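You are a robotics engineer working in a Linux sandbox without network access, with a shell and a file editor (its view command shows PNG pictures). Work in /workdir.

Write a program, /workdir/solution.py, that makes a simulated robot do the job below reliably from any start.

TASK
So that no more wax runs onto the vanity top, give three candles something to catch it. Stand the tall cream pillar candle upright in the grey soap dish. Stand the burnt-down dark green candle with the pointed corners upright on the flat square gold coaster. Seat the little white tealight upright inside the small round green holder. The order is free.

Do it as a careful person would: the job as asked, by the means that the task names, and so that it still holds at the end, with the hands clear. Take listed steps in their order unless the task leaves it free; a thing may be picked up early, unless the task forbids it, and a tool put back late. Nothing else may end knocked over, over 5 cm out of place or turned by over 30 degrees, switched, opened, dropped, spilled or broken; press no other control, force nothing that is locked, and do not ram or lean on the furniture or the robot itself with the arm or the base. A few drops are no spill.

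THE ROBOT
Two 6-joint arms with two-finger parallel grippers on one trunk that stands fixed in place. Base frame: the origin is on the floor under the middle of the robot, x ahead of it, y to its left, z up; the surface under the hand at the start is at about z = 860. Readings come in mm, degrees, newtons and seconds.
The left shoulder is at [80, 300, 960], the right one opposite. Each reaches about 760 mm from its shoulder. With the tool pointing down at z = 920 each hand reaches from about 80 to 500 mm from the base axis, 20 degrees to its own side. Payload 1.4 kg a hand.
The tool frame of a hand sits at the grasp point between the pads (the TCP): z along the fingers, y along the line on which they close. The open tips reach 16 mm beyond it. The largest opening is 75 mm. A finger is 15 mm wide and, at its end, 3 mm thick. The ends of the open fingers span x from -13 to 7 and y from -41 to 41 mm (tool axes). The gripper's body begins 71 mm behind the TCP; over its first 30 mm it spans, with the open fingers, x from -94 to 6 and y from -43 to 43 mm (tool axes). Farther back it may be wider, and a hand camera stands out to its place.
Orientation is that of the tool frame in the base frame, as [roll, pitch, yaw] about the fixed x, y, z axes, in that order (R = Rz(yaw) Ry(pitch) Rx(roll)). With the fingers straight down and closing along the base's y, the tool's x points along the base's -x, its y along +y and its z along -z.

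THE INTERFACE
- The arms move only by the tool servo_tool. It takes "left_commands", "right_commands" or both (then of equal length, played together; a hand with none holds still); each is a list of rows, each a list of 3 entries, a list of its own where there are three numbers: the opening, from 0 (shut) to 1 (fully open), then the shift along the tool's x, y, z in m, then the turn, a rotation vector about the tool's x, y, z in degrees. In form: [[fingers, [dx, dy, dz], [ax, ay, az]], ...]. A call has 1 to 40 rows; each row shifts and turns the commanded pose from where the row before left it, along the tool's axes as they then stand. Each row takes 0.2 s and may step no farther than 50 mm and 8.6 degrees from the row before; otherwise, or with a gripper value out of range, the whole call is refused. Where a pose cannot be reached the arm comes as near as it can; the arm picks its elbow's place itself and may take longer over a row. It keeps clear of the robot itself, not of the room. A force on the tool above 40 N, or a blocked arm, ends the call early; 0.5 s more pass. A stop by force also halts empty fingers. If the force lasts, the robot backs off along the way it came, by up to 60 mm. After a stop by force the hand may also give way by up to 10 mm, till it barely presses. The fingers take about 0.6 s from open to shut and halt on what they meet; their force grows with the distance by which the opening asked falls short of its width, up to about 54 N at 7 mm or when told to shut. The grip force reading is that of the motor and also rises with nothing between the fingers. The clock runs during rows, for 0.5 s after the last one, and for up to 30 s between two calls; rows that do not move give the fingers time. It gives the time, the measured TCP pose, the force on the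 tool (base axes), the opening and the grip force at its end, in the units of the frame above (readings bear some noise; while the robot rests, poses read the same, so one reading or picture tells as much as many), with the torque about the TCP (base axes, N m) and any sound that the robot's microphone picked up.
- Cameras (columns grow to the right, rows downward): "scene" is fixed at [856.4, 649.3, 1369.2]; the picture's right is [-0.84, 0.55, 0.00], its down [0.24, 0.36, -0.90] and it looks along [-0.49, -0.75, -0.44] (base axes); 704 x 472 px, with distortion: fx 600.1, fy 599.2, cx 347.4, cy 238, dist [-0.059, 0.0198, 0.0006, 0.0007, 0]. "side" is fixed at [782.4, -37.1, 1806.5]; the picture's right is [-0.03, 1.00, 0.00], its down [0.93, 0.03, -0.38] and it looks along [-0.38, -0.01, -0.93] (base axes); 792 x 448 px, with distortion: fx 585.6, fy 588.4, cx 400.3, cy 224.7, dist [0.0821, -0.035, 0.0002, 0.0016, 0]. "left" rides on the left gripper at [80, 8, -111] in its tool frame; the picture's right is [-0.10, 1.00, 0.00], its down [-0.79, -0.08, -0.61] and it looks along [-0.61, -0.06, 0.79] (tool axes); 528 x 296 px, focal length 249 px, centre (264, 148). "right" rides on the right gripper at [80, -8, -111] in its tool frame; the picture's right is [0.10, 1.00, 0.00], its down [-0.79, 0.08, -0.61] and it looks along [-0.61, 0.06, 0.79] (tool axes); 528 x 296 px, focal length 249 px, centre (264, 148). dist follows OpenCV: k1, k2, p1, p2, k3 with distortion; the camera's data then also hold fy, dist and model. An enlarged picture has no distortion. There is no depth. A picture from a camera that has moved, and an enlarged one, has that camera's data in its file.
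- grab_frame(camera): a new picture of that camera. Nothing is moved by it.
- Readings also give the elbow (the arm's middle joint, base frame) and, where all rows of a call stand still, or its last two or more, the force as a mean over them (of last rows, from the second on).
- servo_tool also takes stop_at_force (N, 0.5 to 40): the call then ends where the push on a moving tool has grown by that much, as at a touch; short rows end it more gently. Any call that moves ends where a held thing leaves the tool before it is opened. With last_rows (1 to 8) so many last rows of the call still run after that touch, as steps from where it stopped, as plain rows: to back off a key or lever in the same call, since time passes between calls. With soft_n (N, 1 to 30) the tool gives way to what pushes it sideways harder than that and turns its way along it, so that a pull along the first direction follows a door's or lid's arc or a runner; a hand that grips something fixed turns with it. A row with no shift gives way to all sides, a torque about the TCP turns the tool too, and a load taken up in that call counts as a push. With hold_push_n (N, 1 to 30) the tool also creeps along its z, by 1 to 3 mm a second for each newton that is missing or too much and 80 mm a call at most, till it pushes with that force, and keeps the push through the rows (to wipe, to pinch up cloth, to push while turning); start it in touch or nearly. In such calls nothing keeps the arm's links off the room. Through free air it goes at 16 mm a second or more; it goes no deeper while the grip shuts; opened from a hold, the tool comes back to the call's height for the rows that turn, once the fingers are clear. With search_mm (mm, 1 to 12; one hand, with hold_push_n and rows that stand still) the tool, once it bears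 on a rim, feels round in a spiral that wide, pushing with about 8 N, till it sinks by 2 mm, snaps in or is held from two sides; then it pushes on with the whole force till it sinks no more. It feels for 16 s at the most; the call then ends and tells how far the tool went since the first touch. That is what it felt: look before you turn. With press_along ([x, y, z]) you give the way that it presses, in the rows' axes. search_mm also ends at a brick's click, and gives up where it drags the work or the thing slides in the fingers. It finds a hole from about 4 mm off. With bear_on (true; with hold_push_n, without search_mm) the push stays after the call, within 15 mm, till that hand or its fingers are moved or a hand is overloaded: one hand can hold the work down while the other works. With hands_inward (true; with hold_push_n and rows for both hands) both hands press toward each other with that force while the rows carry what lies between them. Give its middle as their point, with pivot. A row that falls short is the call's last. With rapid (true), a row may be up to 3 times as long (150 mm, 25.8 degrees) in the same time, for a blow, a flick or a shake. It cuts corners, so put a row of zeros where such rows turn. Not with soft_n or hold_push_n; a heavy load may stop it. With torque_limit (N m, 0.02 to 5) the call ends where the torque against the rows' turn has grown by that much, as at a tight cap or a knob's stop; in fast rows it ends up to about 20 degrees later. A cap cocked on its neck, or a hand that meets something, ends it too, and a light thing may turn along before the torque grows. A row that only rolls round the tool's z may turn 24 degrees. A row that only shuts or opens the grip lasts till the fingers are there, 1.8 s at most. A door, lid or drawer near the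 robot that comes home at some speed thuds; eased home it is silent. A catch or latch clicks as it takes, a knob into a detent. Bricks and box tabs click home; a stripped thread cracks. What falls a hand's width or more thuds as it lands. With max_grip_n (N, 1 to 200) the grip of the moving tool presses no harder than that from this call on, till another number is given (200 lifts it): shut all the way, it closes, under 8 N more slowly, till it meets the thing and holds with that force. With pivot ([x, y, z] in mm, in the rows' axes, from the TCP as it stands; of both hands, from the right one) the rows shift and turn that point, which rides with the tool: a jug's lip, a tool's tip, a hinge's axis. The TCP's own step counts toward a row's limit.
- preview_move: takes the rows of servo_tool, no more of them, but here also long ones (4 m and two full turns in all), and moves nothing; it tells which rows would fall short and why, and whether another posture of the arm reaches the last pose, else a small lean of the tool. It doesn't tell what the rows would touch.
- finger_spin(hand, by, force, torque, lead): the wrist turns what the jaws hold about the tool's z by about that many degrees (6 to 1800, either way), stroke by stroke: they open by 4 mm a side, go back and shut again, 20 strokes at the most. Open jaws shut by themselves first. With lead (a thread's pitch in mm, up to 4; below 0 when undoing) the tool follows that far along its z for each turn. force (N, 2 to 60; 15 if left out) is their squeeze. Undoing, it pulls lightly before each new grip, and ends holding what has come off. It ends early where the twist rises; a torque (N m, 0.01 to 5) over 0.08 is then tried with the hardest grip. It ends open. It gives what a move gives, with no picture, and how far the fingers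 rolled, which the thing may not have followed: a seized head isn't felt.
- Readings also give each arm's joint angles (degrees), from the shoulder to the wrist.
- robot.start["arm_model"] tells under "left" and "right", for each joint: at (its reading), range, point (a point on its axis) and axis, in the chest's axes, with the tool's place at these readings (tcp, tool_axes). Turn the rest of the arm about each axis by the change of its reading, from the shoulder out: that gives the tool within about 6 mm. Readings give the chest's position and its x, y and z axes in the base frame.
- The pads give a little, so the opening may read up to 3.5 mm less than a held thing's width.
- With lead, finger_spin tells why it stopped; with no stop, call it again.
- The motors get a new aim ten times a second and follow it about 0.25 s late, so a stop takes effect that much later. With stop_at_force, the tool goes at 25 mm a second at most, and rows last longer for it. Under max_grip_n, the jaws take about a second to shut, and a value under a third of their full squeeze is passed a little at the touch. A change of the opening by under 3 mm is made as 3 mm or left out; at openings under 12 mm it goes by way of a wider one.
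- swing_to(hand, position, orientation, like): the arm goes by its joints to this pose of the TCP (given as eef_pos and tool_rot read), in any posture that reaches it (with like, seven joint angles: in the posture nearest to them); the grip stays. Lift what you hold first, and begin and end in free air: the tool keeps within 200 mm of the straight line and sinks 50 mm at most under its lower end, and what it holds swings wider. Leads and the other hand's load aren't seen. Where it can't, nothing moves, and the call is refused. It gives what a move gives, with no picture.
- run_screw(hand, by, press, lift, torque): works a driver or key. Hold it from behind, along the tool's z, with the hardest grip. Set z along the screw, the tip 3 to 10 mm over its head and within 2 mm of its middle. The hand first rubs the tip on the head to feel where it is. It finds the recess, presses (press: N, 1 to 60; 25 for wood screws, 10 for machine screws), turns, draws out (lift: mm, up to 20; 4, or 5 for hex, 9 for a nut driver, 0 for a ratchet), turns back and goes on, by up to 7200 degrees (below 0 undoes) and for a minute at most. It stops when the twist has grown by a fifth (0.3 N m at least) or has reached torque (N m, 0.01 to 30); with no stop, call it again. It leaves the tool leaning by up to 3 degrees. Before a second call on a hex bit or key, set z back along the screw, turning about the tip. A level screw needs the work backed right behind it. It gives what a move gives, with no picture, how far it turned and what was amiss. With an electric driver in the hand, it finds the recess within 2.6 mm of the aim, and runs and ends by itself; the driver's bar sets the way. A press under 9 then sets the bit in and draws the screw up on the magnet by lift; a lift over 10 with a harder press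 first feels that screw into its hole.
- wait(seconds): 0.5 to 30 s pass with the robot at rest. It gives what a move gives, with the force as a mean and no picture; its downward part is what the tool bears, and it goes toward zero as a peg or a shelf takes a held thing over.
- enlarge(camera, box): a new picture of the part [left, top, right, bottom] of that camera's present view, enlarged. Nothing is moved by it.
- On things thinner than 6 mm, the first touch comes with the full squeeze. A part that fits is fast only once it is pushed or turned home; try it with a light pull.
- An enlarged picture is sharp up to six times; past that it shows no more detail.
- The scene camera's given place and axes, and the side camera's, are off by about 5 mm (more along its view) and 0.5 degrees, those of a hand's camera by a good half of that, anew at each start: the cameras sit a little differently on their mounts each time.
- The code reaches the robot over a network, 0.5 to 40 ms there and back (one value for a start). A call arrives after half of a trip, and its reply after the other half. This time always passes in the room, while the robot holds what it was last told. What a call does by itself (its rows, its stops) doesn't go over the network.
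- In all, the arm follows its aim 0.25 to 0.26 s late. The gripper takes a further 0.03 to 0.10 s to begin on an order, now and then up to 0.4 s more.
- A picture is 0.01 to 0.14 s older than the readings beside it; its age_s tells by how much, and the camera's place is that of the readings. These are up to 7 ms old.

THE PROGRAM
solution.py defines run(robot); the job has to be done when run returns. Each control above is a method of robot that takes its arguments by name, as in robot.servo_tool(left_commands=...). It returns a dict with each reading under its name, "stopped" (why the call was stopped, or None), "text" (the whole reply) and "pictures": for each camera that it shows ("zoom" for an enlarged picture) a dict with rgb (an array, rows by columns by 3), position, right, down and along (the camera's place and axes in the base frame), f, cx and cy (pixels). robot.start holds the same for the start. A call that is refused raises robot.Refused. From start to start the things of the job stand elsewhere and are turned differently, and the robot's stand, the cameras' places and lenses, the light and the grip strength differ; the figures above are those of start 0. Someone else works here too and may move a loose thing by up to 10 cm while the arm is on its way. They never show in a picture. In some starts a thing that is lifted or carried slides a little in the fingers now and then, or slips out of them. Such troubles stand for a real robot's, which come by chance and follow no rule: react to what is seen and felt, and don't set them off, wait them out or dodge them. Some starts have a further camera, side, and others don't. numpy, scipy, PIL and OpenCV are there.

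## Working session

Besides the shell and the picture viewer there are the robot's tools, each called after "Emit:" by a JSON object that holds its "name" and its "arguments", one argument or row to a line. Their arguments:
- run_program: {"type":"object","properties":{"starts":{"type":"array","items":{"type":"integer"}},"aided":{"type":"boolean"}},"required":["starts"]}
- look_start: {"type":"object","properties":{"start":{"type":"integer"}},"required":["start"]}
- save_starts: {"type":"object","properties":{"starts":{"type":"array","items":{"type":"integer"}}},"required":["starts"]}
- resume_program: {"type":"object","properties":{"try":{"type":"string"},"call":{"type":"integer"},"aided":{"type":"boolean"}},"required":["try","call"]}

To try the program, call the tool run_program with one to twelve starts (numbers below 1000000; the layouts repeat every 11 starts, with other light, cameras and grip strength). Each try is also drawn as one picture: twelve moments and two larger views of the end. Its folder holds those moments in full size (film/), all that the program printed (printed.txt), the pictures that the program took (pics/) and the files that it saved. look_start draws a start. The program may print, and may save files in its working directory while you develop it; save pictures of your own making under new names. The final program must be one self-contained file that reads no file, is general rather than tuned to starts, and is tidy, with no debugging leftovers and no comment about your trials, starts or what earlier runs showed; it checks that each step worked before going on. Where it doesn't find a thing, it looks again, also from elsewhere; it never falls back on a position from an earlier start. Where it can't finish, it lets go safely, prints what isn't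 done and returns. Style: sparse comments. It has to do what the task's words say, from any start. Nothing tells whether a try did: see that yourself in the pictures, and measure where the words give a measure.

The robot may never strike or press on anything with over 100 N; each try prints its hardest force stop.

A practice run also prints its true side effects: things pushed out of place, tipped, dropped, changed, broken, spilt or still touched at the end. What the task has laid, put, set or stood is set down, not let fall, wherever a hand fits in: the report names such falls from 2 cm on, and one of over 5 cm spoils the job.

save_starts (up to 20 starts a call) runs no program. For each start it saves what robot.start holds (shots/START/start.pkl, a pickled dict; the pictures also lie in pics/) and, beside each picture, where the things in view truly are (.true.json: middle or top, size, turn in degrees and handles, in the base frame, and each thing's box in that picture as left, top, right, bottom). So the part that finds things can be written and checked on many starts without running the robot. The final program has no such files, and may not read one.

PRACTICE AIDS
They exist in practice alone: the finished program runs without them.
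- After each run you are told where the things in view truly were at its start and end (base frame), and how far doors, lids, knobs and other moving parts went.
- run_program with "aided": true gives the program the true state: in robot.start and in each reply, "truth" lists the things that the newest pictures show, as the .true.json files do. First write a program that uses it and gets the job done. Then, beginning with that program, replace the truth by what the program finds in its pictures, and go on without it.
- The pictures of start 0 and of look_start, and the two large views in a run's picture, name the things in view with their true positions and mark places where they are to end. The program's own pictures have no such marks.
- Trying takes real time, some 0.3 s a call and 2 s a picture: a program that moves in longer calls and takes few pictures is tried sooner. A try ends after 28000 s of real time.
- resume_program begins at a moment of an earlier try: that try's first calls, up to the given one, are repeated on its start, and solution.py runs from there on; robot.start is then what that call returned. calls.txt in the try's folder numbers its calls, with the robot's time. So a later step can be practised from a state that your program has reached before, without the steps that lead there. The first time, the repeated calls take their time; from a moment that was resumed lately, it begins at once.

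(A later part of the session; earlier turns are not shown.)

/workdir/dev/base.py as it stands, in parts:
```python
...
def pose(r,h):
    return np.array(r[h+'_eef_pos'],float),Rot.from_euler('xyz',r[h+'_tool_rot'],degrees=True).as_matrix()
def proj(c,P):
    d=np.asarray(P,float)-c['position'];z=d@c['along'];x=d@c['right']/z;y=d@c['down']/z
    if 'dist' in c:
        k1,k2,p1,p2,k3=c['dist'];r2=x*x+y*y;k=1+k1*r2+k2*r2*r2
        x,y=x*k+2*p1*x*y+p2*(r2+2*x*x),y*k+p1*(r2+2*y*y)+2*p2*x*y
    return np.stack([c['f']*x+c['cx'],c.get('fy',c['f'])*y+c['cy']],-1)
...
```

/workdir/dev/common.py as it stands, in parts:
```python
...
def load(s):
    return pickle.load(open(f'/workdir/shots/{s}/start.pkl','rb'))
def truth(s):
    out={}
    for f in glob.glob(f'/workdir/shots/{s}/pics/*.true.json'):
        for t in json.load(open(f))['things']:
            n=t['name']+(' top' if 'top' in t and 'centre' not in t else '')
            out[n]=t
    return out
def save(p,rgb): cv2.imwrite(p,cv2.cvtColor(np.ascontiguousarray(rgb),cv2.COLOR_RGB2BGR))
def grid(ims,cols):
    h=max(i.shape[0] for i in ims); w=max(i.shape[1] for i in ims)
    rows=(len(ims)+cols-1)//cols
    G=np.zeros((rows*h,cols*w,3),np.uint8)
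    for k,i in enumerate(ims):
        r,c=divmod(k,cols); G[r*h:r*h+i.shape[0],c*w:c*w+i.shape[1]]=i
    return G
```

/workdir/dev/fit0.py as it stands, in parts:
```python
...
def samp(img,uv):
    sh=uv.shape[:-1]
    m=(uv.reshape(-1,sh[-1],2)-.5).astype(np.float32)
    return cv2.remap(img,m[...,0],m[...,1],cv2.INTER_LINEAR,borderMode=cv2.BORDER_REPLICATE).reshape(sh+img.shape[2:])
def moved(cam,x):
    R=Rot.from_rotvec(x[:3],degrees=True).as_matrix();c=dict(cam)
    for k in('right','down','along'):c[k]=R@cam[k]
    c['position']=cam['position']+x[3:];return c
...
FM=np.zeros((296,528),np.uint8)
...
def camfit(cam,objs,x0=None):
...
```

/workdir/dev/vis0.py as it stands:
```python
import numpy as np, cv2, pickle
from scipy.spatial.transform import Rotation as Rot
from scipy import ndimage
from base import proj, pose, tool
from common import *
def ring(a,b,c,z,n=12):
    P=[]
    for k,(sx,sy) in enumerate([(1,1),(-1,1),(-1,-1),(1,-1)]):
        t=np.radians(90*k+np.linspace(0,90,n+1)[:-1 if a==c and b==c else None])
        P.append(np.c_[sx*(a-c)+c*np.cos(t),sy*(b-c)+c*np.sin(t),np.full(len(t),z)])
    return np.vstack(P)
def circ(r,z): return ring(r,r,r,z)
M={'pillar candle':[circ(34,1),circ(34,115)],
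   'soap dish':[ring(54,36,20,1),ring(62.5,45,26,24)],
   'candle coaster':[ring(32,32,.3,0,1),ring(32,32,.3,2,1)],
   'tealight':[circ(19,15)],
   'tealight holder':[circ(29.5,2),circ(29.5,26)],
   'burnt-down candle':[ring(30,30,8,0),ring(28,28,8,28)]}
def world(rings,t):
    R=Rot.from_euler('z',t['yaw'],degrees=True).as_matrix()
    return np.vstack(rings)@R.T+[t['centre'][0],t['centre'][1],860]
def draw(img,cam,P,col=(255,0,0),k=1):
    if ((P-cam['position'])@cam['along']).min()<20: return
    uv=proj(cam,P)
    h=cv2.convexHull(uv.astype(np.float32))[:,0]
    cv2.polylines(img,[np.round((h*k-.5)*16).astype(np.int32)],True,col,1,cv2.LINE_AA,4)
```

View /tmp/a.png

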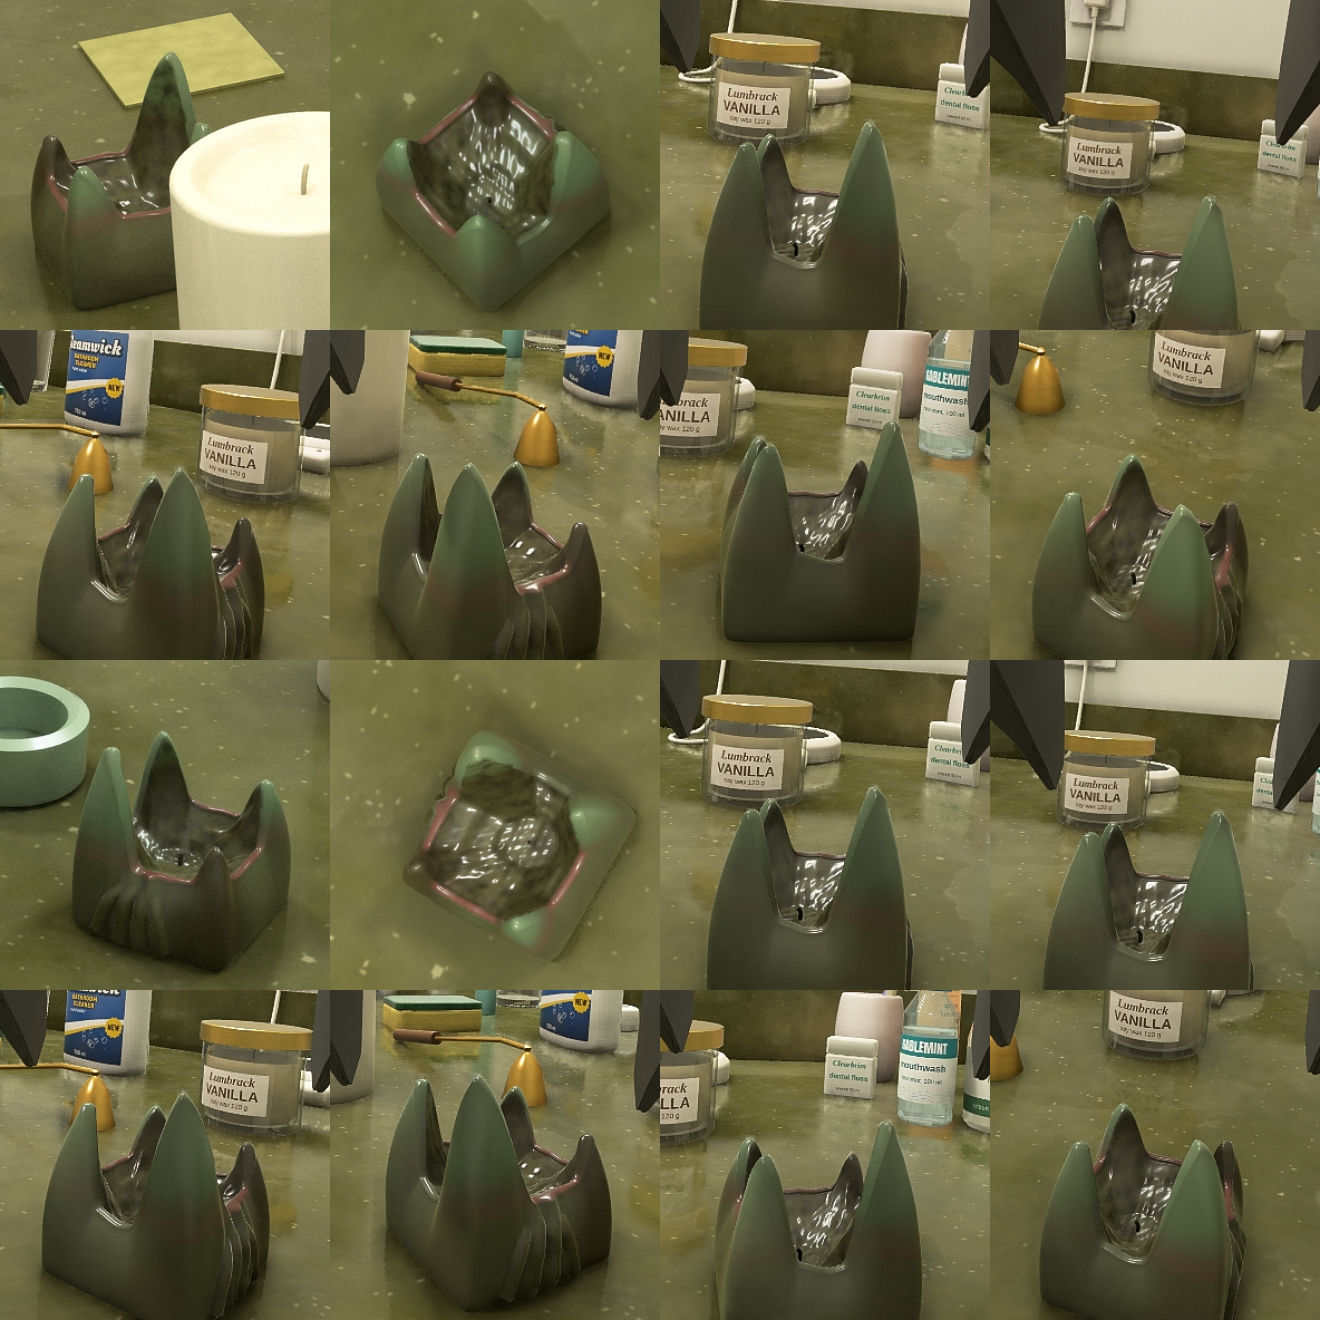

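View /tmp/b.png

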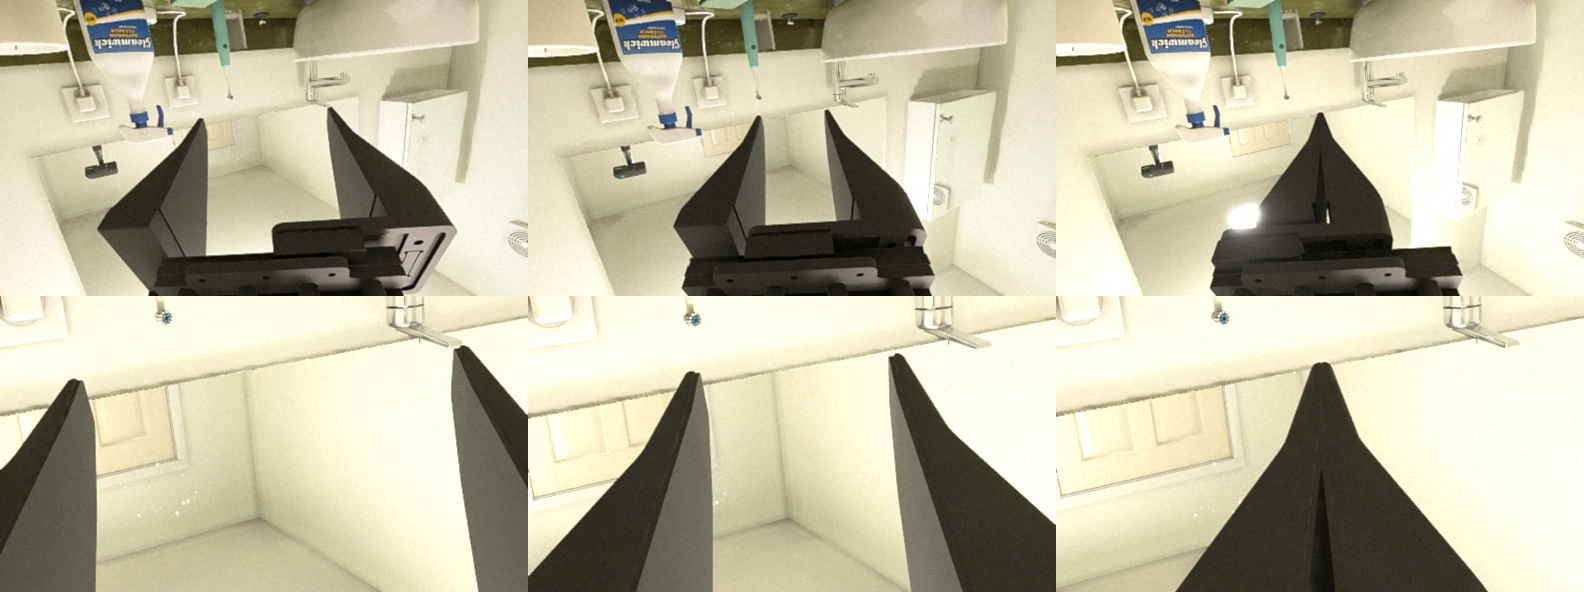

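```bash
cd /workdir/dev; cat > shapefit.py <<'E'
from fit0 import *
import sys
np.set_printoptions(precision=2,suppress=True,linewidth=200)
def union_samples(cam,parts,spacing=4,extra=()):
    V=np.vstack(parts);uv=proj(cam,V);off=np.cumsum([0]+[len(p) for p in parts]);out=[]
    H=[cv2.convexHull(uv[a:b].astype(np.float32),returnPoints=False)[:,0]+a for a,b in zip(off,off[1:])]
    for m,i in enumerate(H):
        a=uv[i];b=np.roll(a,-1,0);L=np.linalg.norm(b-a,axis=1)+1e-9;c=np.r_[0,np.cumsum(L)]
        n=max(8,int(c[-1]/spacing));s=(np.arange(n)+.5)/n*c[-1];k=np.searchsorted(c,s)-1;t=((s-c[k])/L[k])
        d=(b-a)[k]/L[k][:,None];N=np.c_[d[:,1],-d[:,0]]
        if ((a[k]-a.mean(0))*N).sum()<0:N=-N
        q=a[k]+t[:,None]*(b-a)[k];keep=np.ones(n,bool)
        for m2,j in enumerate(H):
            if m2!=m and m not in extra and m2 not in extra:
                keep&=np.array([cv2.pointPolygonTest(uv[j].astype(np.float32),(float(u),float(v)),True)<(-.5 if m2<m else .5) for u,v in q+N*.0])
        out.append((i[k][keep],np.roll(i,-1)[k][keep],t[keep],N[keep]))
    return [np.concatenate(z) for z in zip(*out)]
def fitshape(model,p0,psig,views,extra=(),show='/tmp/a.png',iters=(4,3,2,1.5,1,1,.8,.8),init=None,size=330,valid=None):
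    # views: (pic, T(4x4), sig6)
    nv=len(views);p0=np.array(p0,float);x=np.r_[p0,np.zeros(6*nv)];n=len(p0)
    def P(x,j):
        pic,T,sg=views[j];y=x[n+6*j:n+6*j+6];R=Rot.from_rotvec(y[:3],degrees=True).as_matrix()@T[:3,:3]
        return [a@R.T+T[:3,3]+y[3:] for a in model(x[:n])]
    scale=[v[0]['f']/((v[1][:3,3]-v[0]['position'])@v[0]['along']) for v in views]
    imgs=[cv2.GaussianBlur(v[0]['rgb'].astype(np.float32),(0,0),max(.7,.25*s)) for v,s in zip(views,scale)]
    for j,(pic,T,sg) in enumerate(views):
        s=scale[j];parts=P(x,j);V=np.vstack(parts);i0,i1,t,N=union_samples(pic,parts,2*s,extra);uv=proj(pic,V[i0]*(1-t[:,None])+V[i1]*t[:,None])
        big=np.log(cv2.GaussianBlur(imgs[j],(0,0),s*.6)+12)
        r=np.arange(-(init or 18),(init or 18)+.1,1);D=np.stack(np.meshgrid(r,r),-1).reshape(-1,1,2)
        q=uv+D*s;H,W=big.shape[:2];ok=(q[...,0]>2)&(q[...,0]<W-2)&(q[...,1]>2)&(q[...,1]<H-2)
        sc=(np.minimum(np.linalg.norm(samp(big,q+N*s*1.2)-samp(big,q-N*s*1.2),axis=-1),.5)*ok).sum(1);d=D[sc.argmax(),0]
        x[n+6*j+3:n+6*j+6]=d[0]*pic['right']+d[1]*pic['down']
    for L in iters:
        C=[]
        for j,(pic,T,sg) in enumerate(views):
            s=scale[j];parts=P(x,j);V=np.vstack(parts);i0,i1,t,N=union_samples(pic,parts,2*s,extra);X=V[i0]*(1-t[:,None])+V[i1]*t[:,None];uv=proj(pic,X)
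            H,W=imgs[j].shape[:2];ok=(uv[:,0]>L*s)&(uv[:,0]<W-L*s)&(uv[:,1]>L*s)&(uv[:,1]<H-L*s)
            if valid is not None: V0=np.vstack(model(x[:n]));ok&=valid(V0[i0]*(1-t[:,None])+V0[i1]*t[:,None])
            tt=np.linspace(-L*s,L*s,41);q=uv[:,None]+tt[None,:,None]*N[:,None];h=max(.6,.25*s)
            g=np.linalg.norm(samp(imgs[j],q+h*N[:,None])-samp(imgs[j],q-h*N[:,None]),axis=-1);k=g.argmax(1)
            w=np.minimum(g.max(1)/15,1)*(k>0)*(k<40)*ok;C.append((i0,i1,t[:,None],N,uv+tt[k,None]*N,w))
        def rv(x,j):
            i0,i1,t,N,tg,w=C[j];V=np.vstack(P(x,j));return w*((proj(views[j][0],V[i0]*(1-t)+V[i1]*t)-tg)*N).sum(1)/scale[j]
        for it in range(3):
            A=np.diag(np.r_[1/np.array(psig,float)**2*np.ones(n),np.concatenate([1/np.array(v[2],float)**2 for v in views])]);b=-A@(x-np.r_[p0,np.zeros(6*nv)])
            for j in range(nv):
                idx=np.r_[np.arange(n),n+6*j+np.arange(6)];r=rv(x,j);J=np.array([(rv(x+1e-3*np.eye(len(x))[i],j)-r)/1e-3 for i in idx]).T
                W_=1/(1+(r/(L*.3))**2)/.6**2;A[np.ix_(idx,idx)]+=J.T@(J*W_[:,None]);b[idx]-=J.T@(r*W_)
            x=x+np.linalg.solve(A,b)
    print('params',x[:n],'\n  sd',np.sqrt(np.diag(np.linalg.inv(A)))[:n])
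    print('  med res',np.array([np.median(abs(rv(x,j)[C[j][5]>.5])) if (C[j][5]>.5).any() else -1 for j in range(nv)]))
    ims=[]
    for j,(pic,T,sg) in enumerate(views):
        im=pic['rgb'].copy();i0,i1,t,N,tg,w=C[j];V=np.vstack(P(x,j));uv=proj(pic,V[i0]*(1-t)+V[i1]*t)
        for u in uv: cv2.circle(im,tuple(np.round((u-.5)*16).astype(int)),20,(255,0,0),-1,cv2.LINE_AA,4)
        c=(uv.max(0)+uv.min(0))/2;r=(uv.max(0)-uv.min(0)).max()*.58
        ims.append(cv2.warpAffine(im,np.array([[size/2/r,0,size/2-c[0]*size/2/r],[0,size/2/r,size/2-c[1]*size/2/r]]),(size,size),flags=cv2.INTER_AREA))
    return x,ims
def Tof(t):
    T=np.eye(4);T[:3,:3]=Rot.from_euler('z',t['yaw'],degrees=True).as_matrix();T[:3,3]=[t['centre'][0],t['centre'][1],860];return T
def zooms(name,tags=None):
    V=[]
    for run,s in(('003',4),('005',19),('005',11)):
        L=pickle.load(open(f'../runs/{run}_start{s}/log.pkl','rb'));T=truth(s)
        for e in L:
            if e['kind']=='zoom' and e['tag'] in (tags or [name]):
                fx=e['cam'] in('scene','side')
                V.append((e['pic'],Tof(T[name]),[.4,.4,.6,8,8,8] if fx else [2,2,2,10,10,10]))
    return V
E
cat > sf1.py <<'E'
from shapefit import *
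ims=[]
x,i=fitshape(lambda p:[np.vstack([circ(p[0]-1,0),circ(p[0],1),circ(p[1],p[2]-1.5),circ(p[1]-1.5,p[2])])],[34,34,115],[.3,1,5],zooms('pillar candle'),size=260);ims+=i
x,i=fitshape(lambda p:[np.vstack([ring(p[0],p[1],p[2],p[3]),ring(p[4],p[5],p[6],p[7])])],[54,36,20,1,62.5,45,26,23.5],[4,4,4,1,.3,.3,5,.5],zooms('soap dish'),size=260);ims+=i
x,i=fitshape(lambda p:[np.vstack([circ(p[0],0),circ(p[1],p[2])])],[19,19,15],[1,.2,3],zooms('tealight'),size=260);ims+=i
x,i=fitshape(lambda p:[np.vstack([circ(p[0],p[1]),circ(p[2],p[3])]),circ(p[4],p[5])],[29,2,29.3,26,21,23],[2,1,.3,1,2,3],zooms('tealight holder'),extra=(1,),size=260);ims+=i
x,i=fitshape(lambda p:[np.vstack([ring(p[0],p[0],.3,0,1),ring(p[0],p[0],.3,p[1],1)])],[32,2],[1,1],zooms('candle coaster'),size=260);ims+=i
save('/tmp/a.png',grid(ims,6))
E
python3 sf1.py
```

```text
params [ 34.04  34.06 115.46] 
  sd [0.13 0.12 0.42]
  med res [0.07 0.08 0.11 0.08 0.11 0.09]
params [52.9  35.19 22.72  1.73 62.19 44.7  24.99 23.21] 
  sd [0.48 0.38 0.72 0.55 0.17 0.13 0.2  0.45]
  med res [0.07 0.05 0.12 0.12 0.1  0.08]
params [18.87 18.96 16.36] 
  sd [0.14 0.1  0.25]
  med res [0.11 0.04 0.04 0.05 0.08 0.04]
params [28.75  1.68 29.88 26.14 21.89 25.66] 
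  sd [0.13 0.7  0.11 0.68 0.08 0.68]
  med res [0.12 0.04 0.12 0.04 0.12 0.04]
params [31.67  0.44] 
  sd [0.13 0.32]
  med res [0.04 0.03 0.04 0.03 0.03 0.04]
```

View /tmp/a.png

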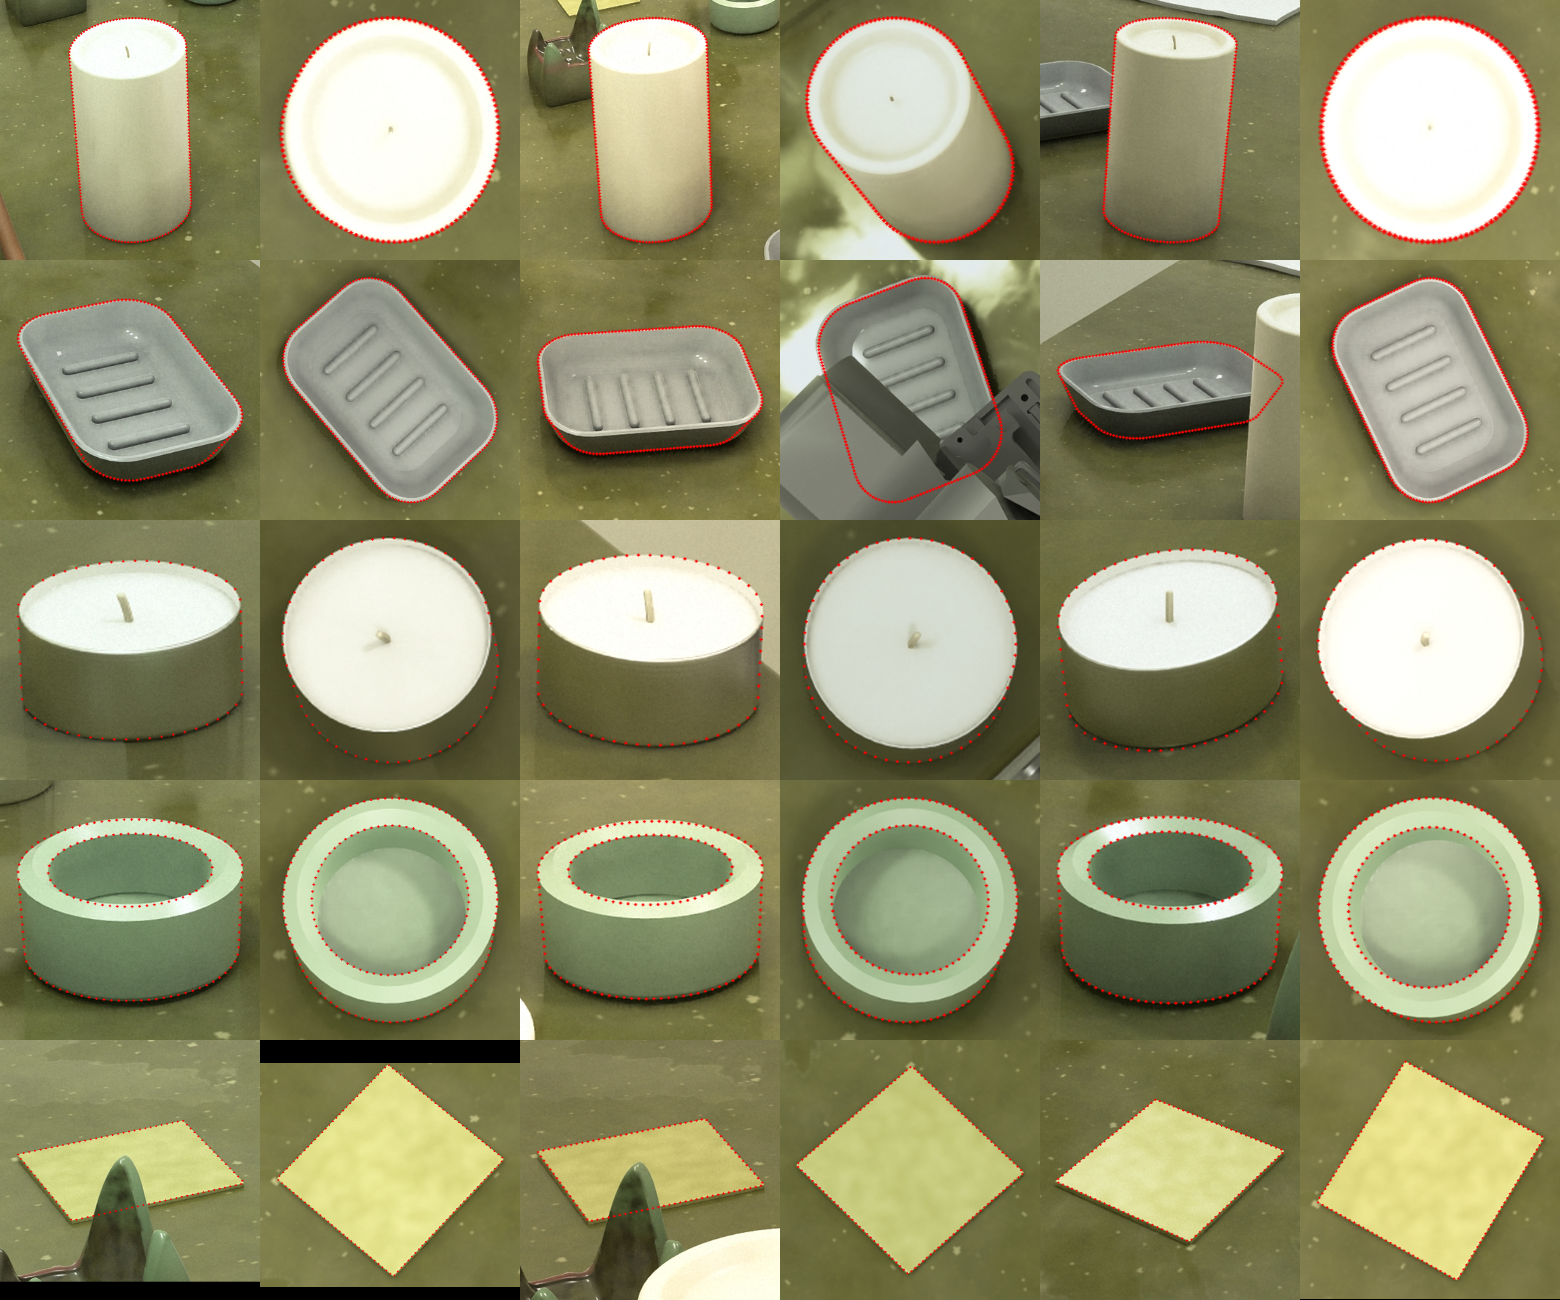

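```bash
cd /workdir/dev; cat > sf2.py <<'E'
from shapefit import *
# local frame = world axes (yaw 0), origin at the centre of the square body
def green(p):
    a,c,a2,z2,c2,zl,w,mid,mw=p[:9]
    parts=[np.vstack([ring(a,a,c,.5,3),ring(a2,a2,c2,z2,3)])]
    for k,(sx,sy) in enumerate([(1,1),(-1,1),(-1,-1),(1,-1)]):
        t,h,w,=p[9+3*k:12+3*k]
        def sq(lo,hi,cc,z):
            r=ring((hi-lo)/2,(hi-lo)/2,cc,z,3);r[:,:2]+=(hi+lo)/2;return r
        lo=a2-w
        P=np.vstack([sq(lo,a2,c2,z2),sq((lo+t-2)/2+mw,(a2+t+2)/2+mid,4.5,(z2+h)/2),sq(t-2.2,t+2.2,2.1,h-2),sq(t-.8,t+.8,.7,h)])
        parts.append(P*[sx,sy,1])
    return parts
V=zooms('burnt-down candle',['green','burnt-down candle'])
for v in V:
    v[1][:3,:3]=np.eye(3);v[1][1,3]+=1.5
V=[v for i,v in enumerate(V) if i not in (5,)]
p0=[30,4,29,24,6,0,0,1.5,0, 23,50,14, 22,54,20, 22,64,22, 23,43,12]
x,ims=fitshape(green,p0,[.5,2,1,3,2,1,1,2,2]+[3,5,4]*4,V,size=300,iters=(5,5,4,4,3,3,2,2,1.5,1.5,1,1),init=16)
save('/tmp/a.png',grid(ims[:15],5))
E
python3 sf2.py
```

```text
params [29.04  5.25 27.42 24.54  1.35  0.    0.    1.28 -0.83 18.81 47.77 15.17 18.89 53.91 16.62 20.34 64.74 22.51 20.23 41.12 12.27] 
  sd [0.14 0.47 0.17 0.27 0.61 1.   1.   0.1  0.22 0.22 0.38 0.48 0.13 0.32 0.48 0.18 0.36 0.47 0.15 0.32 0.49]
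  med res [0.31 0.31 0.24 0.17 0.29 0.25 0.24 0.18 0.29 0.2  0.15 0.35 0.29 0.23 0.25 0.3  0.25]
```

View /tmp/a.png

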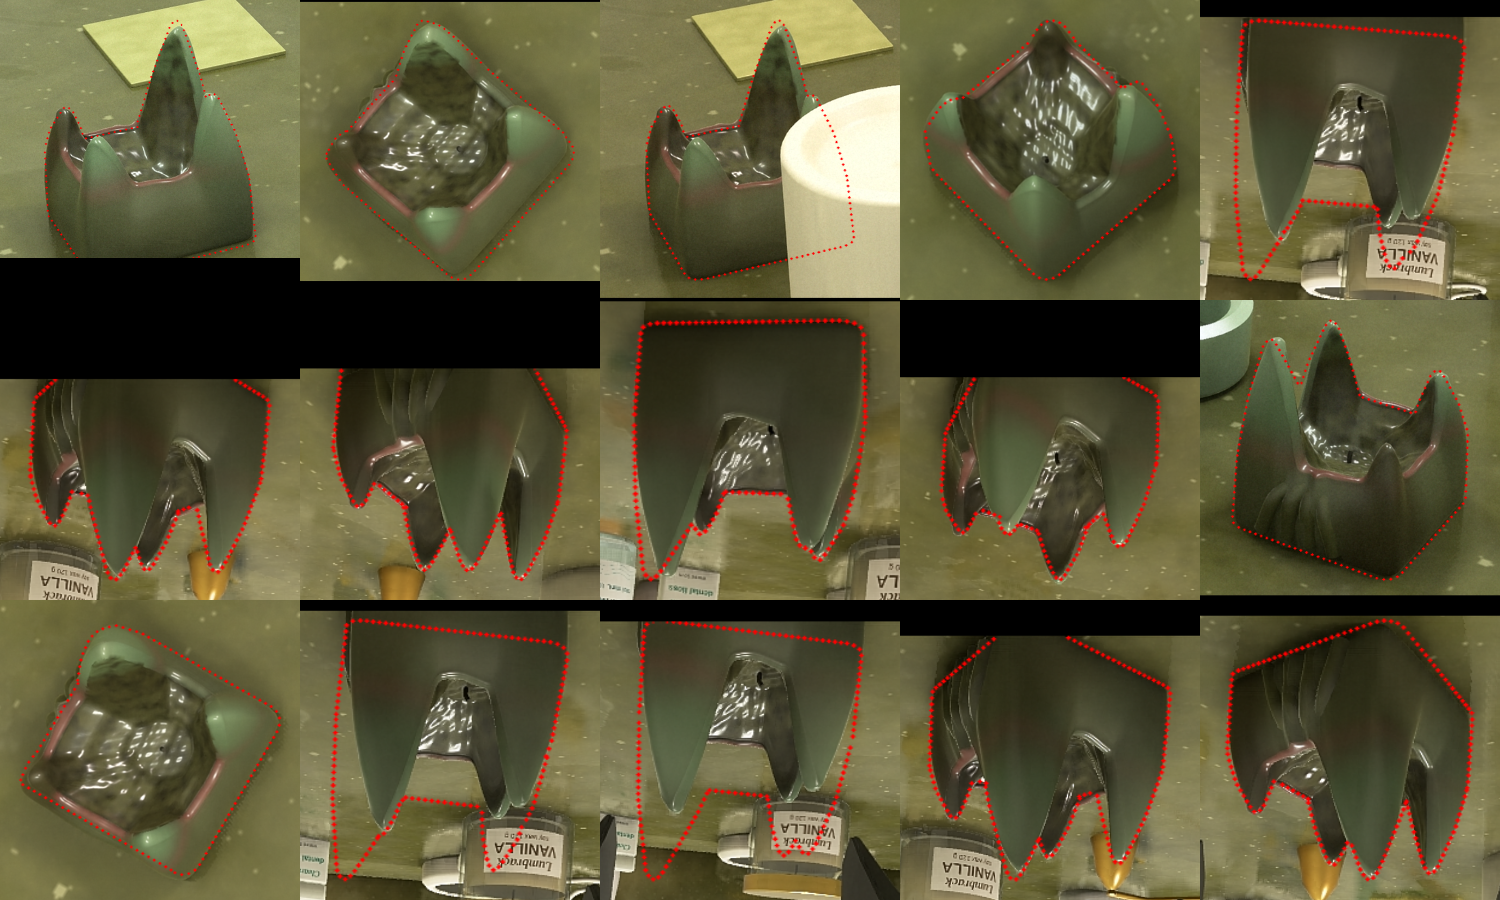

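```bash
cd /workdir/dev; sed -i 's/^V=\[v for i,v in enumerate(V) if i not in (5,)\]/V=[v for i,v in enumerate(V) if i not in (4,5,12,13)]/; s/^p0=.*/p0=[29.5,4,28,24.5,3,0,0,1.5,-.8, 19,48,15, 19.5,55,17, 20.3,64,22, 20.2,41,12]/; s/\[.5,2,1,3,2,1,1,2,2\]/[.2,2,1,3,2,1,1,2,2]/; s/iters=(5,5,4,4,3,3,2,2,1.5,1.5,1,1)/iters=(4,4,3,3,3,2,2,2,1.5,1.5,1,1)/' sf2.py; python3 sf2.py; cat > sf3.py <<'E'
from shapefit import *
# finger silhouettes in the tool frame
def finger(p):
    xa,xb,t0,z1,t1,xh1,z2,t2,xh2,i2,xa2,zt=p
    tip=np.array([[xa,0,zt-1],[xa-1,0,zt],[xa,t0,zt-1],[xa-1,t0,zt],[xb,0,zt],[xb,t0,zt],[xa,0,z1],[xa,t1,z1],[xh1,0,z1],[xh1,t1,z1]])
    mid=np.array([[xa,0,z1],[xa,t1,z1],[xh1,0,z1],[xh1,t1,z1],[xa2,i2,z2],[xa2,t2,z2],[xh2,i2,z2],[xh2,t2,z2]])
    return [tip,mid]
D=[]
for s in (19,11):
    L=pickle.load(open(f'../runs/005_start{s}/log.pkl','rb'))
    for e in L:
        if e['tag']=='finger':
            h=e['cam'];p,R=pose(e['r'],h);c=dict(e['pic'])
            c['position']=R.T@(c['position']-p)
            for k in('right','down','along'):c[k]=R.T@c[k]
            D.append((c,(s==11)*2+(h=='right'),max(0,e['r'][h+'_finger_gap']),e['kind']))
print([ (np.round(d[0]['position'],1),d[2]) for d in D[::10]],[d[2] for d in D[:10:2]])
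p0=np.array([7,-5,2,-10,6,-27,-55,20,-65,3,6,16.]);n=len(p0);x=np.r_[p0,np.zeros(12)]
ps=np.r_[.01,3,2,8,3,5,.01,5,8,3,3,.01,[3]*12]
def parts(x,d):
    o=x[n+3*d[1]:n+3*d[1]+3]
    return [(a+[0,d[2]/2,0])*[1,s,1]+o for s in(1,-1) for a in finger(x[:n])]
for L in (4,4,3,3,2,2,1,1,.7,.7):
    C=[]
    for d in D:
        c=d[0];s=c['f']/140;P=parts(x,d);V=np.vstack(P);i0,i1,t,N=union_samples(c,P,2*s);t=t[:,None];X=V[i0]*(1-t)+V[i1]*t;uv=proj(c,X)
        im=cv2.GaussianBlur(c['rgb'].astype(np.float32),(0,0),.7).mean(2);tt=np.linspace(-L*s,L*s,41);q=uv[:,None]+tt[None,:,None]*N[:,None]
        g=samp(im,q+.6*N[:,None])-samp(im,q-.6*N[:,None]);k=g.argmax(1);w=(g.max(1)>25)*(k>0)*(k<40)*(X[:,2]>-45)*(uv[:,1]<290)*(uv[:,0]>5)*(uv[:,0]<523)
        C.append((i0,i1,t,N,uv+tt[k,None]*N,w/s))
    def f(x):
        o=[(x-np.r_[p0,np.zeros(12)])/ps*.3]
        for d,(i0,i1,t,N,tg,w) in zip(D,C):
            V=np.vstack(parts(x,d));o.append(w*((proj(d[0],V[i0]*(1-t)+V[i1]*t)-tg)*N).sum(1))
        return np.concatenate(o)
    r=least_squares(f,x,loss='cauchy',f_scale=L*.3,max_nfev=6);x=r.x
print(x[:n],x[n:].reshape(4,3),np.median(abs(r.fun[r.fun!=0])))
ims=[]
for j in (0,1,5):
    d=D[j];im=d[0]['rgb'].copy();i0,i1,t,N,tg,w=C[j];V=np.vstack(parts(x,d))
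    for u in proj(d[0],V[i0]*(1-t)+V[i1]*t): cv2.circle(im,tuple(np.round((u-.5)*16).astype(int)),14,(255,0,0),-1,cv2.LINE_AA,4)
    ims.append(im)
save('/tmp/b.png',grid(ims,3))
E
python3 sf3.py
```

```text
params [29.18  6.17 27.66 23.7   2.06  0.    0.    1.45 -0.7  17.82 46.73 15.22 18.52 53.55 17.1  18.44 62.71 22.31 20.05 39.4  12.66] 
  sd [0.12 0.4  0.18 0.28 0.67 1.   1.   0.11 0.24 0.24 0.37 0.63 0.13 0.31 0.53 0.17 0.35 0.52 0.16 0.32 0.56]
  med res [0.28 0.28 0.22 0.16 0.3  0.2  0.23 0.37 0.31 0.15 0.23 0.23 0.18 0.27]
[(array([  80.9,    7. , -111.6]), 75.1), (array([  80.6,   -7.6, -111.8]), 75.1), (array([  80.6,    7.8, -111.9]), 75.0), (array([  80.8,   -7.8, -111.4]), 75.0)] [75.1, 56.1, 38.1, 19.0, 0]
[  7.12  -5.15   2.8  -11.35   7.42 -24.74 -42.98  20.9  -66.48   4.76   6.76  16.  ] [[ 0.1   0.35  4.07]
 [ 1.14  0.04 -0.77]
 [-1.9  -0.16 -3.69]
 [ 1.7  -0.96 -0.44]] 0.11595505792970776
```

View /tmp/b.png

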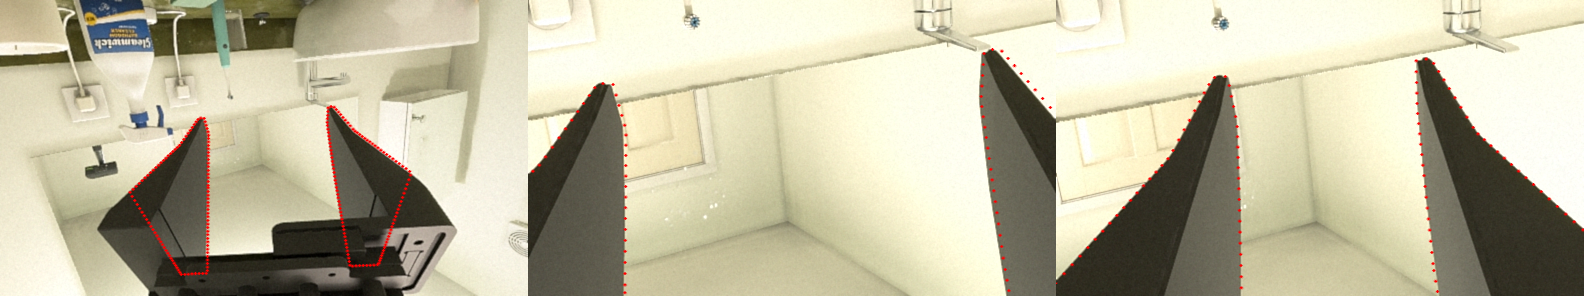

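```bash
cd /workdir/dev; cat > sf4.py <<'E'
from shapefit import *
for s in (19,11):
    L=pickle.load(open(f'../runs/005_start{s}/log.pkl','rb'))
    for e in L:
        if e['tag']=='finger' and e['kind']=='zoom':
            h=e['cam'];p,R=pose(e['r'],h);c=dict(e['pic']);gap=e['r'][h+'_finger_gap']
            c['position']=R.T@(c['position']-p)
            for k in('right','down','along'):c[k]=R.T@c[k]
            g=cv2.GaussianBlur(c['rgb'].mean(2),(0,0),.7)<130
            lab,n=ndimage.label(g);out=[]
            for l in set(lab[-1])-{0}:
                ys,xs=np.nonzero(lab==l)
                if len(ys)<2000:continue
                y0=ys.min();u=xs[ys<=y0+3].mean()+.5
                d=c['along']+c['right']*(u-c['cx'])/c['f']+c['down']*(y0-c['cy'])/c['f']
                t=(7-c['position'][0])/d[0];out.append((c['position']+t*d)[1:])
            print(s,h,gap,np.array(out).ravel(),round(abs(out[0][0]-out[-1][0])-gap,2), c['along'] if gap>74 else '')
E
python3 sf4.py
```

```text
19 left 75.1 [ 39.06  19.29 -39.06  19.69] 3.02 [-0.61 -0.06  0.79]
19 left 56.1 [-29.17  20.28  30.21  19.96] 3.28 
19 left 38.1 [ 21.21  19.9  -20.04  20.27] 3.15 
19 left 19.0 [ 11.83  20.41 -10.5   20.29] 3.34 
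19 left 0.0 [ 0.63 20.39] 0.0 
19 right 75.1 [-39.94  17.17  40.    17.18] 4.84 [-0.61  0.06  0.79]
19 right 56.1 [-30.41  17.34  30.13  17.33] 4.43 
19 right 38.1 [-21.15  17.45  21.07  17.45] 4.12 
19 right 19.0 [-11.41  17.57  11.42  17.47] 3.83 
19 right 0.0 [-0.06 17.39] 0.0 
11 left 75.0 [-36.63   8.22  38.45   9.43] 0.08 [-0.61 -0.06  0.79]
11 left 56.0 [-29.09   8.46  28.81   9.09] 1.9 
11 left 38.0 [ 20.18   9.51 -20.36   8.91] 2.55 
11 left 19.0 [ 10.96   9.56 -10.84   8.96] 2.8 
11 left 0.0 [0.02 9.44] 0.0 
11 right 75.0 [-41.22  19.16  39.31  18.57] 5.53 [-0.61  0.06  0.79]
11 right 56.0 [-31.43  18.9   29.57  18.65] 5.01 
11 right 38.0 [-22.08  18.81  20.31  18.5 ] 4.4 
11 right 19.0 [-12.35  19.14  10.55  19.06] 3.9 
11 right 0.0 [-0.86 18.91] 0.0 
```

```bash
cd /workdir/dev; python3 - <<'E'
import re
s=open('sf3.py').read()
s=s.replace("""            c['position']=R.T@(c['position']-p)
            for k in('right','down','along'):c[k]=R.T@c[k]
""","""            st=load(s);p,R=pose(st,h);c0=st['pictures'][h];A0=np.array([c0[k] for k in('right','down','along')])
            ref=[q for q in L if q['tag']=='finger' and q['kind']=='pic' and q['r'] is e['r']][0]['pic'];A=np.array([ref[k] for k in('right','down','along')])
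            if np.linalg.norm(ref['position']-c['position'])>.15: print('crept',s,h,e['r'][h+'_finger_gap']);continue
            c['position']=R.T@(c0['position']-p)
            for k in('right','down','along'):c[k]=R.T@A0.T@A@c[k]
""")
open('sf3.py','w').write(s)
E
python3 sf3.py
cat > col.py <<'E'
from fit0 import *
np.set_printoptions(precision=2,suppress=True,linewidth=200)
M['pillar candle']=[circ(34,1),circ(34,115)];M['tealight']=[circ(19,16)];M['soap dish']=[ring(62.3,44.8,25,23.5)]
M['burnt-down candle']=[ring(29,29,6,0),ring(27,27,4,24)]
def feats(rgb):
    l=np.log(cv2.GaussianBlur(rgb.astype(np.float32),(0,0),.8)+8)
    F=np.dstack([l[...,1],l[...,1]-l[...,0],l[...,2]-(l[...,0]+l[...,1])/2])
    m=(F[...,2]<-.35)&(abs(F[...,1])<.25)&(F[...,0]<5.2)
    ref=np.median(F[m],0);return F-ref,ref
S={}
def add(kind,cam,T,mask=None):
    F,ref=feats(cam['rgb']);S.setdefault((kind,'ref'),[]).append(np.r_[ref,ref,ref,ref])
    H,W=F.shape[:2];ms={}
    for n in M:
        P=world(M[n],T[n]);m=np.zeros((H,W),np.uint8)
        if ((P-cam['position'])@cam['along']).min()>20:
            cv2.fillConvexPoly(m,np.round(cv2.convexHull(proj(cam,P).astype(np.float32))[:,0]-.5).astype(np.int32),1)
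        ms[n]=m
    for n,m in ms.items():
        o=sum(cv2.dilate(q,np.ones((5,5))) for k,q in ms.items() if k!=n)+(0 if mask is None else mask)
        i=(cv2.erode(m,np.ones((3,3)))>0)&(o==0);out=(cv2.dilate(m,np.ones((21,21)))>cv2.dilate(m,np.ones((7,7))))&(o==0)
        if i.sum()>.5*m.sum() and i.sum()>50 and out.sum()>50:
            S.setdefault((kind,n),[]).append(np.r_[np.percentile(F[i],[15,50,85],axis=0).ravel(),np.median(F[out],0)])
out=pickle.load(open('camfit.pkl','rb'))
for s in (2,8,17):
    L=pickle.load(open(f'../runs/004_start{s}/log.pkl','rb'));T=truth(s)
    for (s_,i),o in out.items():
        if s_==s and o and o[2]>.7 and o[3]>=3 and L[i]['tag']=='cal': add('hand',moved(L[i]['pic'],o[0]),T,FM)
import fit0
for s in range(20):
    d=load(s);T=truth(s)
    for c in('scene','side'):
        cam=d['pictures'][c];fit0.FM=np.zeros(cam['rgb'].shape[:2],np.uint8)
        o=camfit(cam,[world(M[n],T[n]) for n in M])
        if o and o[2]>.6: add(c,moved(cam,o[0]),T)
print('per-picture medians [lum, green, blue]: 5% / 50% / 95% over pictures; then within-object 15..85 of lum; surroundings')
for k in sorted(S,key=lambda k:k[::-1]):
    A=np.array(S[k]);q=np.percentile(A,[5,50,95],axis=0)
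    print(k[1][:9].ljust(9),k[0].ljust(5),len(A),'L',q[:,3],'G',q[:,4],'B',q[:,5],'| L15/85',q[1,[0,6]],'G',q[1,[1,7]],'B',q[1,[2,8]],'| out L',q[[0,2],9],'B',q[[0,2],11])
E
python3 col.py
```

```text
[(array([  80.7,    7.1, -110.5]), 75.1), (array([  80.3,   -7.5, -111. ]), 75.1), (array([  80.7,    7.6, -111. ]), 75.0), (array([  79.8,   -7.7, -111. ]), 75.0)] [75.1, 56.1, 38.1, 19.0, 0]
[  6.73  -5.74   2.73 -11.44   7.37 -25.38 -55.    25.8  -80.03   6.06   6.41  16.  ] [[-0.17  0.2   5.2 ]
 [ 1.26  0.18 -0.15]
 [-1.59 -0.66 -3.05]
 [ 1.34 -1.15  0.02]] 0.10696097379445976
per-picture medians [lum, green, blue]: 5% / 50% / 95% over pictures; then within-object 15..85 of lum; surroundings
burnt-dow hand  41 L [-0.63 -0.46 -0.38] G [0.01 0.02 0.03] B [0.05 0.11 0.13] | L15/85 [-0.76 -0.19] G [-0.02  0.05] B [0.04 0.18] | out L [-0.11  0.09] B [-0.04  0.07]
burnt-dow scene 15 L [-0.57 -0.26 -0.19] G [-0.    0.02  0.03] B [0.06 0.1  0.14] | L15/85 [-0.5  -0.09] G [-0.04  0.04] B [0.04 0.19] | out L [-0.11  0.11] B [-0.04  0.09]
burnt-dow side  20 L [-0.4  -0.27 -0.19] G [-0.01 -0.    0.01] B [0.11 0.13 0.15] | L15/85 [-0.53 -0.05] G [-0.07  0.06] B [0.05 0.22] | out L [-0.05  0.09] B [-0.    0.05]
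candle co hand  52 L [0.52 0.59 0.69] G [0.   0.01 0.02] B [-0.    0.02  0.1 ] | L15/85 [0.56 0.61] G [0.   0.01] B [0.   0.04] | out L [-0.01  0.16] B [-0.02  0.11]
candle co scene 20 L [0.51 0.56 0.68] G [-0.    0.    0.01] B [-0.    0.03  0.1 ] | L15/85 [0.48 0.59] G [-0.    0.01] B [0.   0.05] | out L [0.02 0.2 ] B [-0.02  0.12]
candle co side  20 L [0.6  0.62 0.67] G [0.   0.   0.01] B [0.01 0.03 0.05] | L15/85 [0.6  0.64] G [0.   0.01] B [0.01 0.04] | out L [-0.03  0.05] B [-0.03  0.  ]
pillar ca hand  50 L [0.16 0.37 0.55] G [-0.04 -0.03 -0.03] B [0.19 0.22 0.28] | L15/85 [0.16 0.55] G [-0.04 -0.01] B [0.19 0.27] | out L [-0.18  0.14] B [-0.02  0.09]
pillar ca scene 20 L [0.38 0.52 0.56] G [-0.02 -0.01 -0.01] B [0.19 0.25 0.28] | L15/85 [0.31 0.72] G [-0.02  0.02] B [0.22 0.43] | out L [-0.06  0.13] B [-0.02  0.09]
pillar ca side  20 L [0.71 0.76 0.8 ] G [-0.01  0.01  0.06] B [0.37 0.44 0.49] | L15/85 [0.68 0.78] G [-0.    0.02] B [0.35 0.46] | out L [0.01 0.18] B [0.   0.06]
ref       hand  71 L [4.75 4.83 4.92] G [-0.05 -0.03 -0.02] B [-0.53 -0.47 -0.44] | L15/85 [4.83 4.83] G [-0.03 -0.03] B [-0.47 -0.47] | out L [4.75 4.92] B [-0.53 -0.44]
ref       scene 20 L [4.68 4.79 4.92] G [-0.04 -0.02  0.02] B [-0.52 -0.49 -0.44] | L15/85 [4.79 4.79] G [-0.02 -0.02] B [-0.49 -0.49] | out L [4.68 4.92] B [-0.52 -0.44]
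ref       side  20 L [4.68 4.76 4.85] G [-0.06 -0.01  0.01] B [-0.55 -0.49 -0.43] | L15/85 [4.76 4.76] G [-0.01 -0.01] B [-0.49 -0.49] | out L [4.68 4.85] B [-0.55 -0.43]
soap dish hand  45 L [0.15 0.34 0.43] G [0.01 0.02 0.02] B [0.37 0.41 0.43] | L15/85 [0.2  0.45] G [0.01 0.03] B [0.4  0.42] | out L [-0.38  0.2 ] B [-0.05  0.14]
soap dish scene 20 L [0.18 0.29 0.37] G [0.02 0.03 0.03] B [0.39 0.41 0.43] | L15/85 [0.2  0.41] G [0.02 0.04] B [0.4  0.42] | out L [-0.6  -0.05] B [-0.03  0.15]
soap dish side  20 L [0.19 0.27 0.41] G [0.01 0.02 0.03] B [0.39 0.42 0.43] | L15/85 [0.12 0.4 ] G [0.02 0.03] B [0.41 0.43] | out L [-0.18  0.25] B [-0.02  0.26]
tealight  hand  51 L [0.63 0.72 0.78] G [0.02 0.02 0.04] B [0.42 0.45 0.48] | L15/85 [0.67 0.73] G [0.02 0.02] B [0.43 0.45] | out L [-0.14  0.14] B [-0.05  0.12]
tealight  scene 16 L [0.63 0.72 0.78] G [-0.    0.02  0.04] B [0.39 0.44 0.5 ] | L15/85 [0.66 0.73] G [0.02 0.02] B [0.42 0.45] | out L [-0.18  0.12] B [-0.02  0.14]
tealight  side  20 L [0.49 0.76 0.79] G [0.   0.02 0.06] B [0.4  0.46 0.5 ] | L15/85 [0.74 0.76] G [0.01 0.02] B [0.44 0.46] | out L [-0.29  0.02] B [-0.03  0.04]
tealight  hand  53 L [-0.18  0.08  0.29] G [0.11 0.12 0.13] B [0.2  0.28 0.31] | L15/85 [-0.15  0.6 ] G [0.09 0.15] B [0.23 0.33] | out L [-0.17  0.11] B [-0.04  0.07]
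tealight  scene 19 L [-0.05  0.05  0.11] G [0.12 0.13 0.14] B [0.23 0.27 0.29] | L15/85 [-0.08  0.59] G [0.09 0.16] B [0.23 0.33] | out L [-0.1   0.08] B [-0.02  0.1 ]
tealight  side  20 L [0.36 0.45 0.52] G [0.1  0.1  0.11] B [0.31 0.32 0.33] | L15/85 [0.22 0.6 ] G [0.09 0.12] B [0.3  0.34] | out L [-0.11  0.06] B [-0.04  0.04]
```

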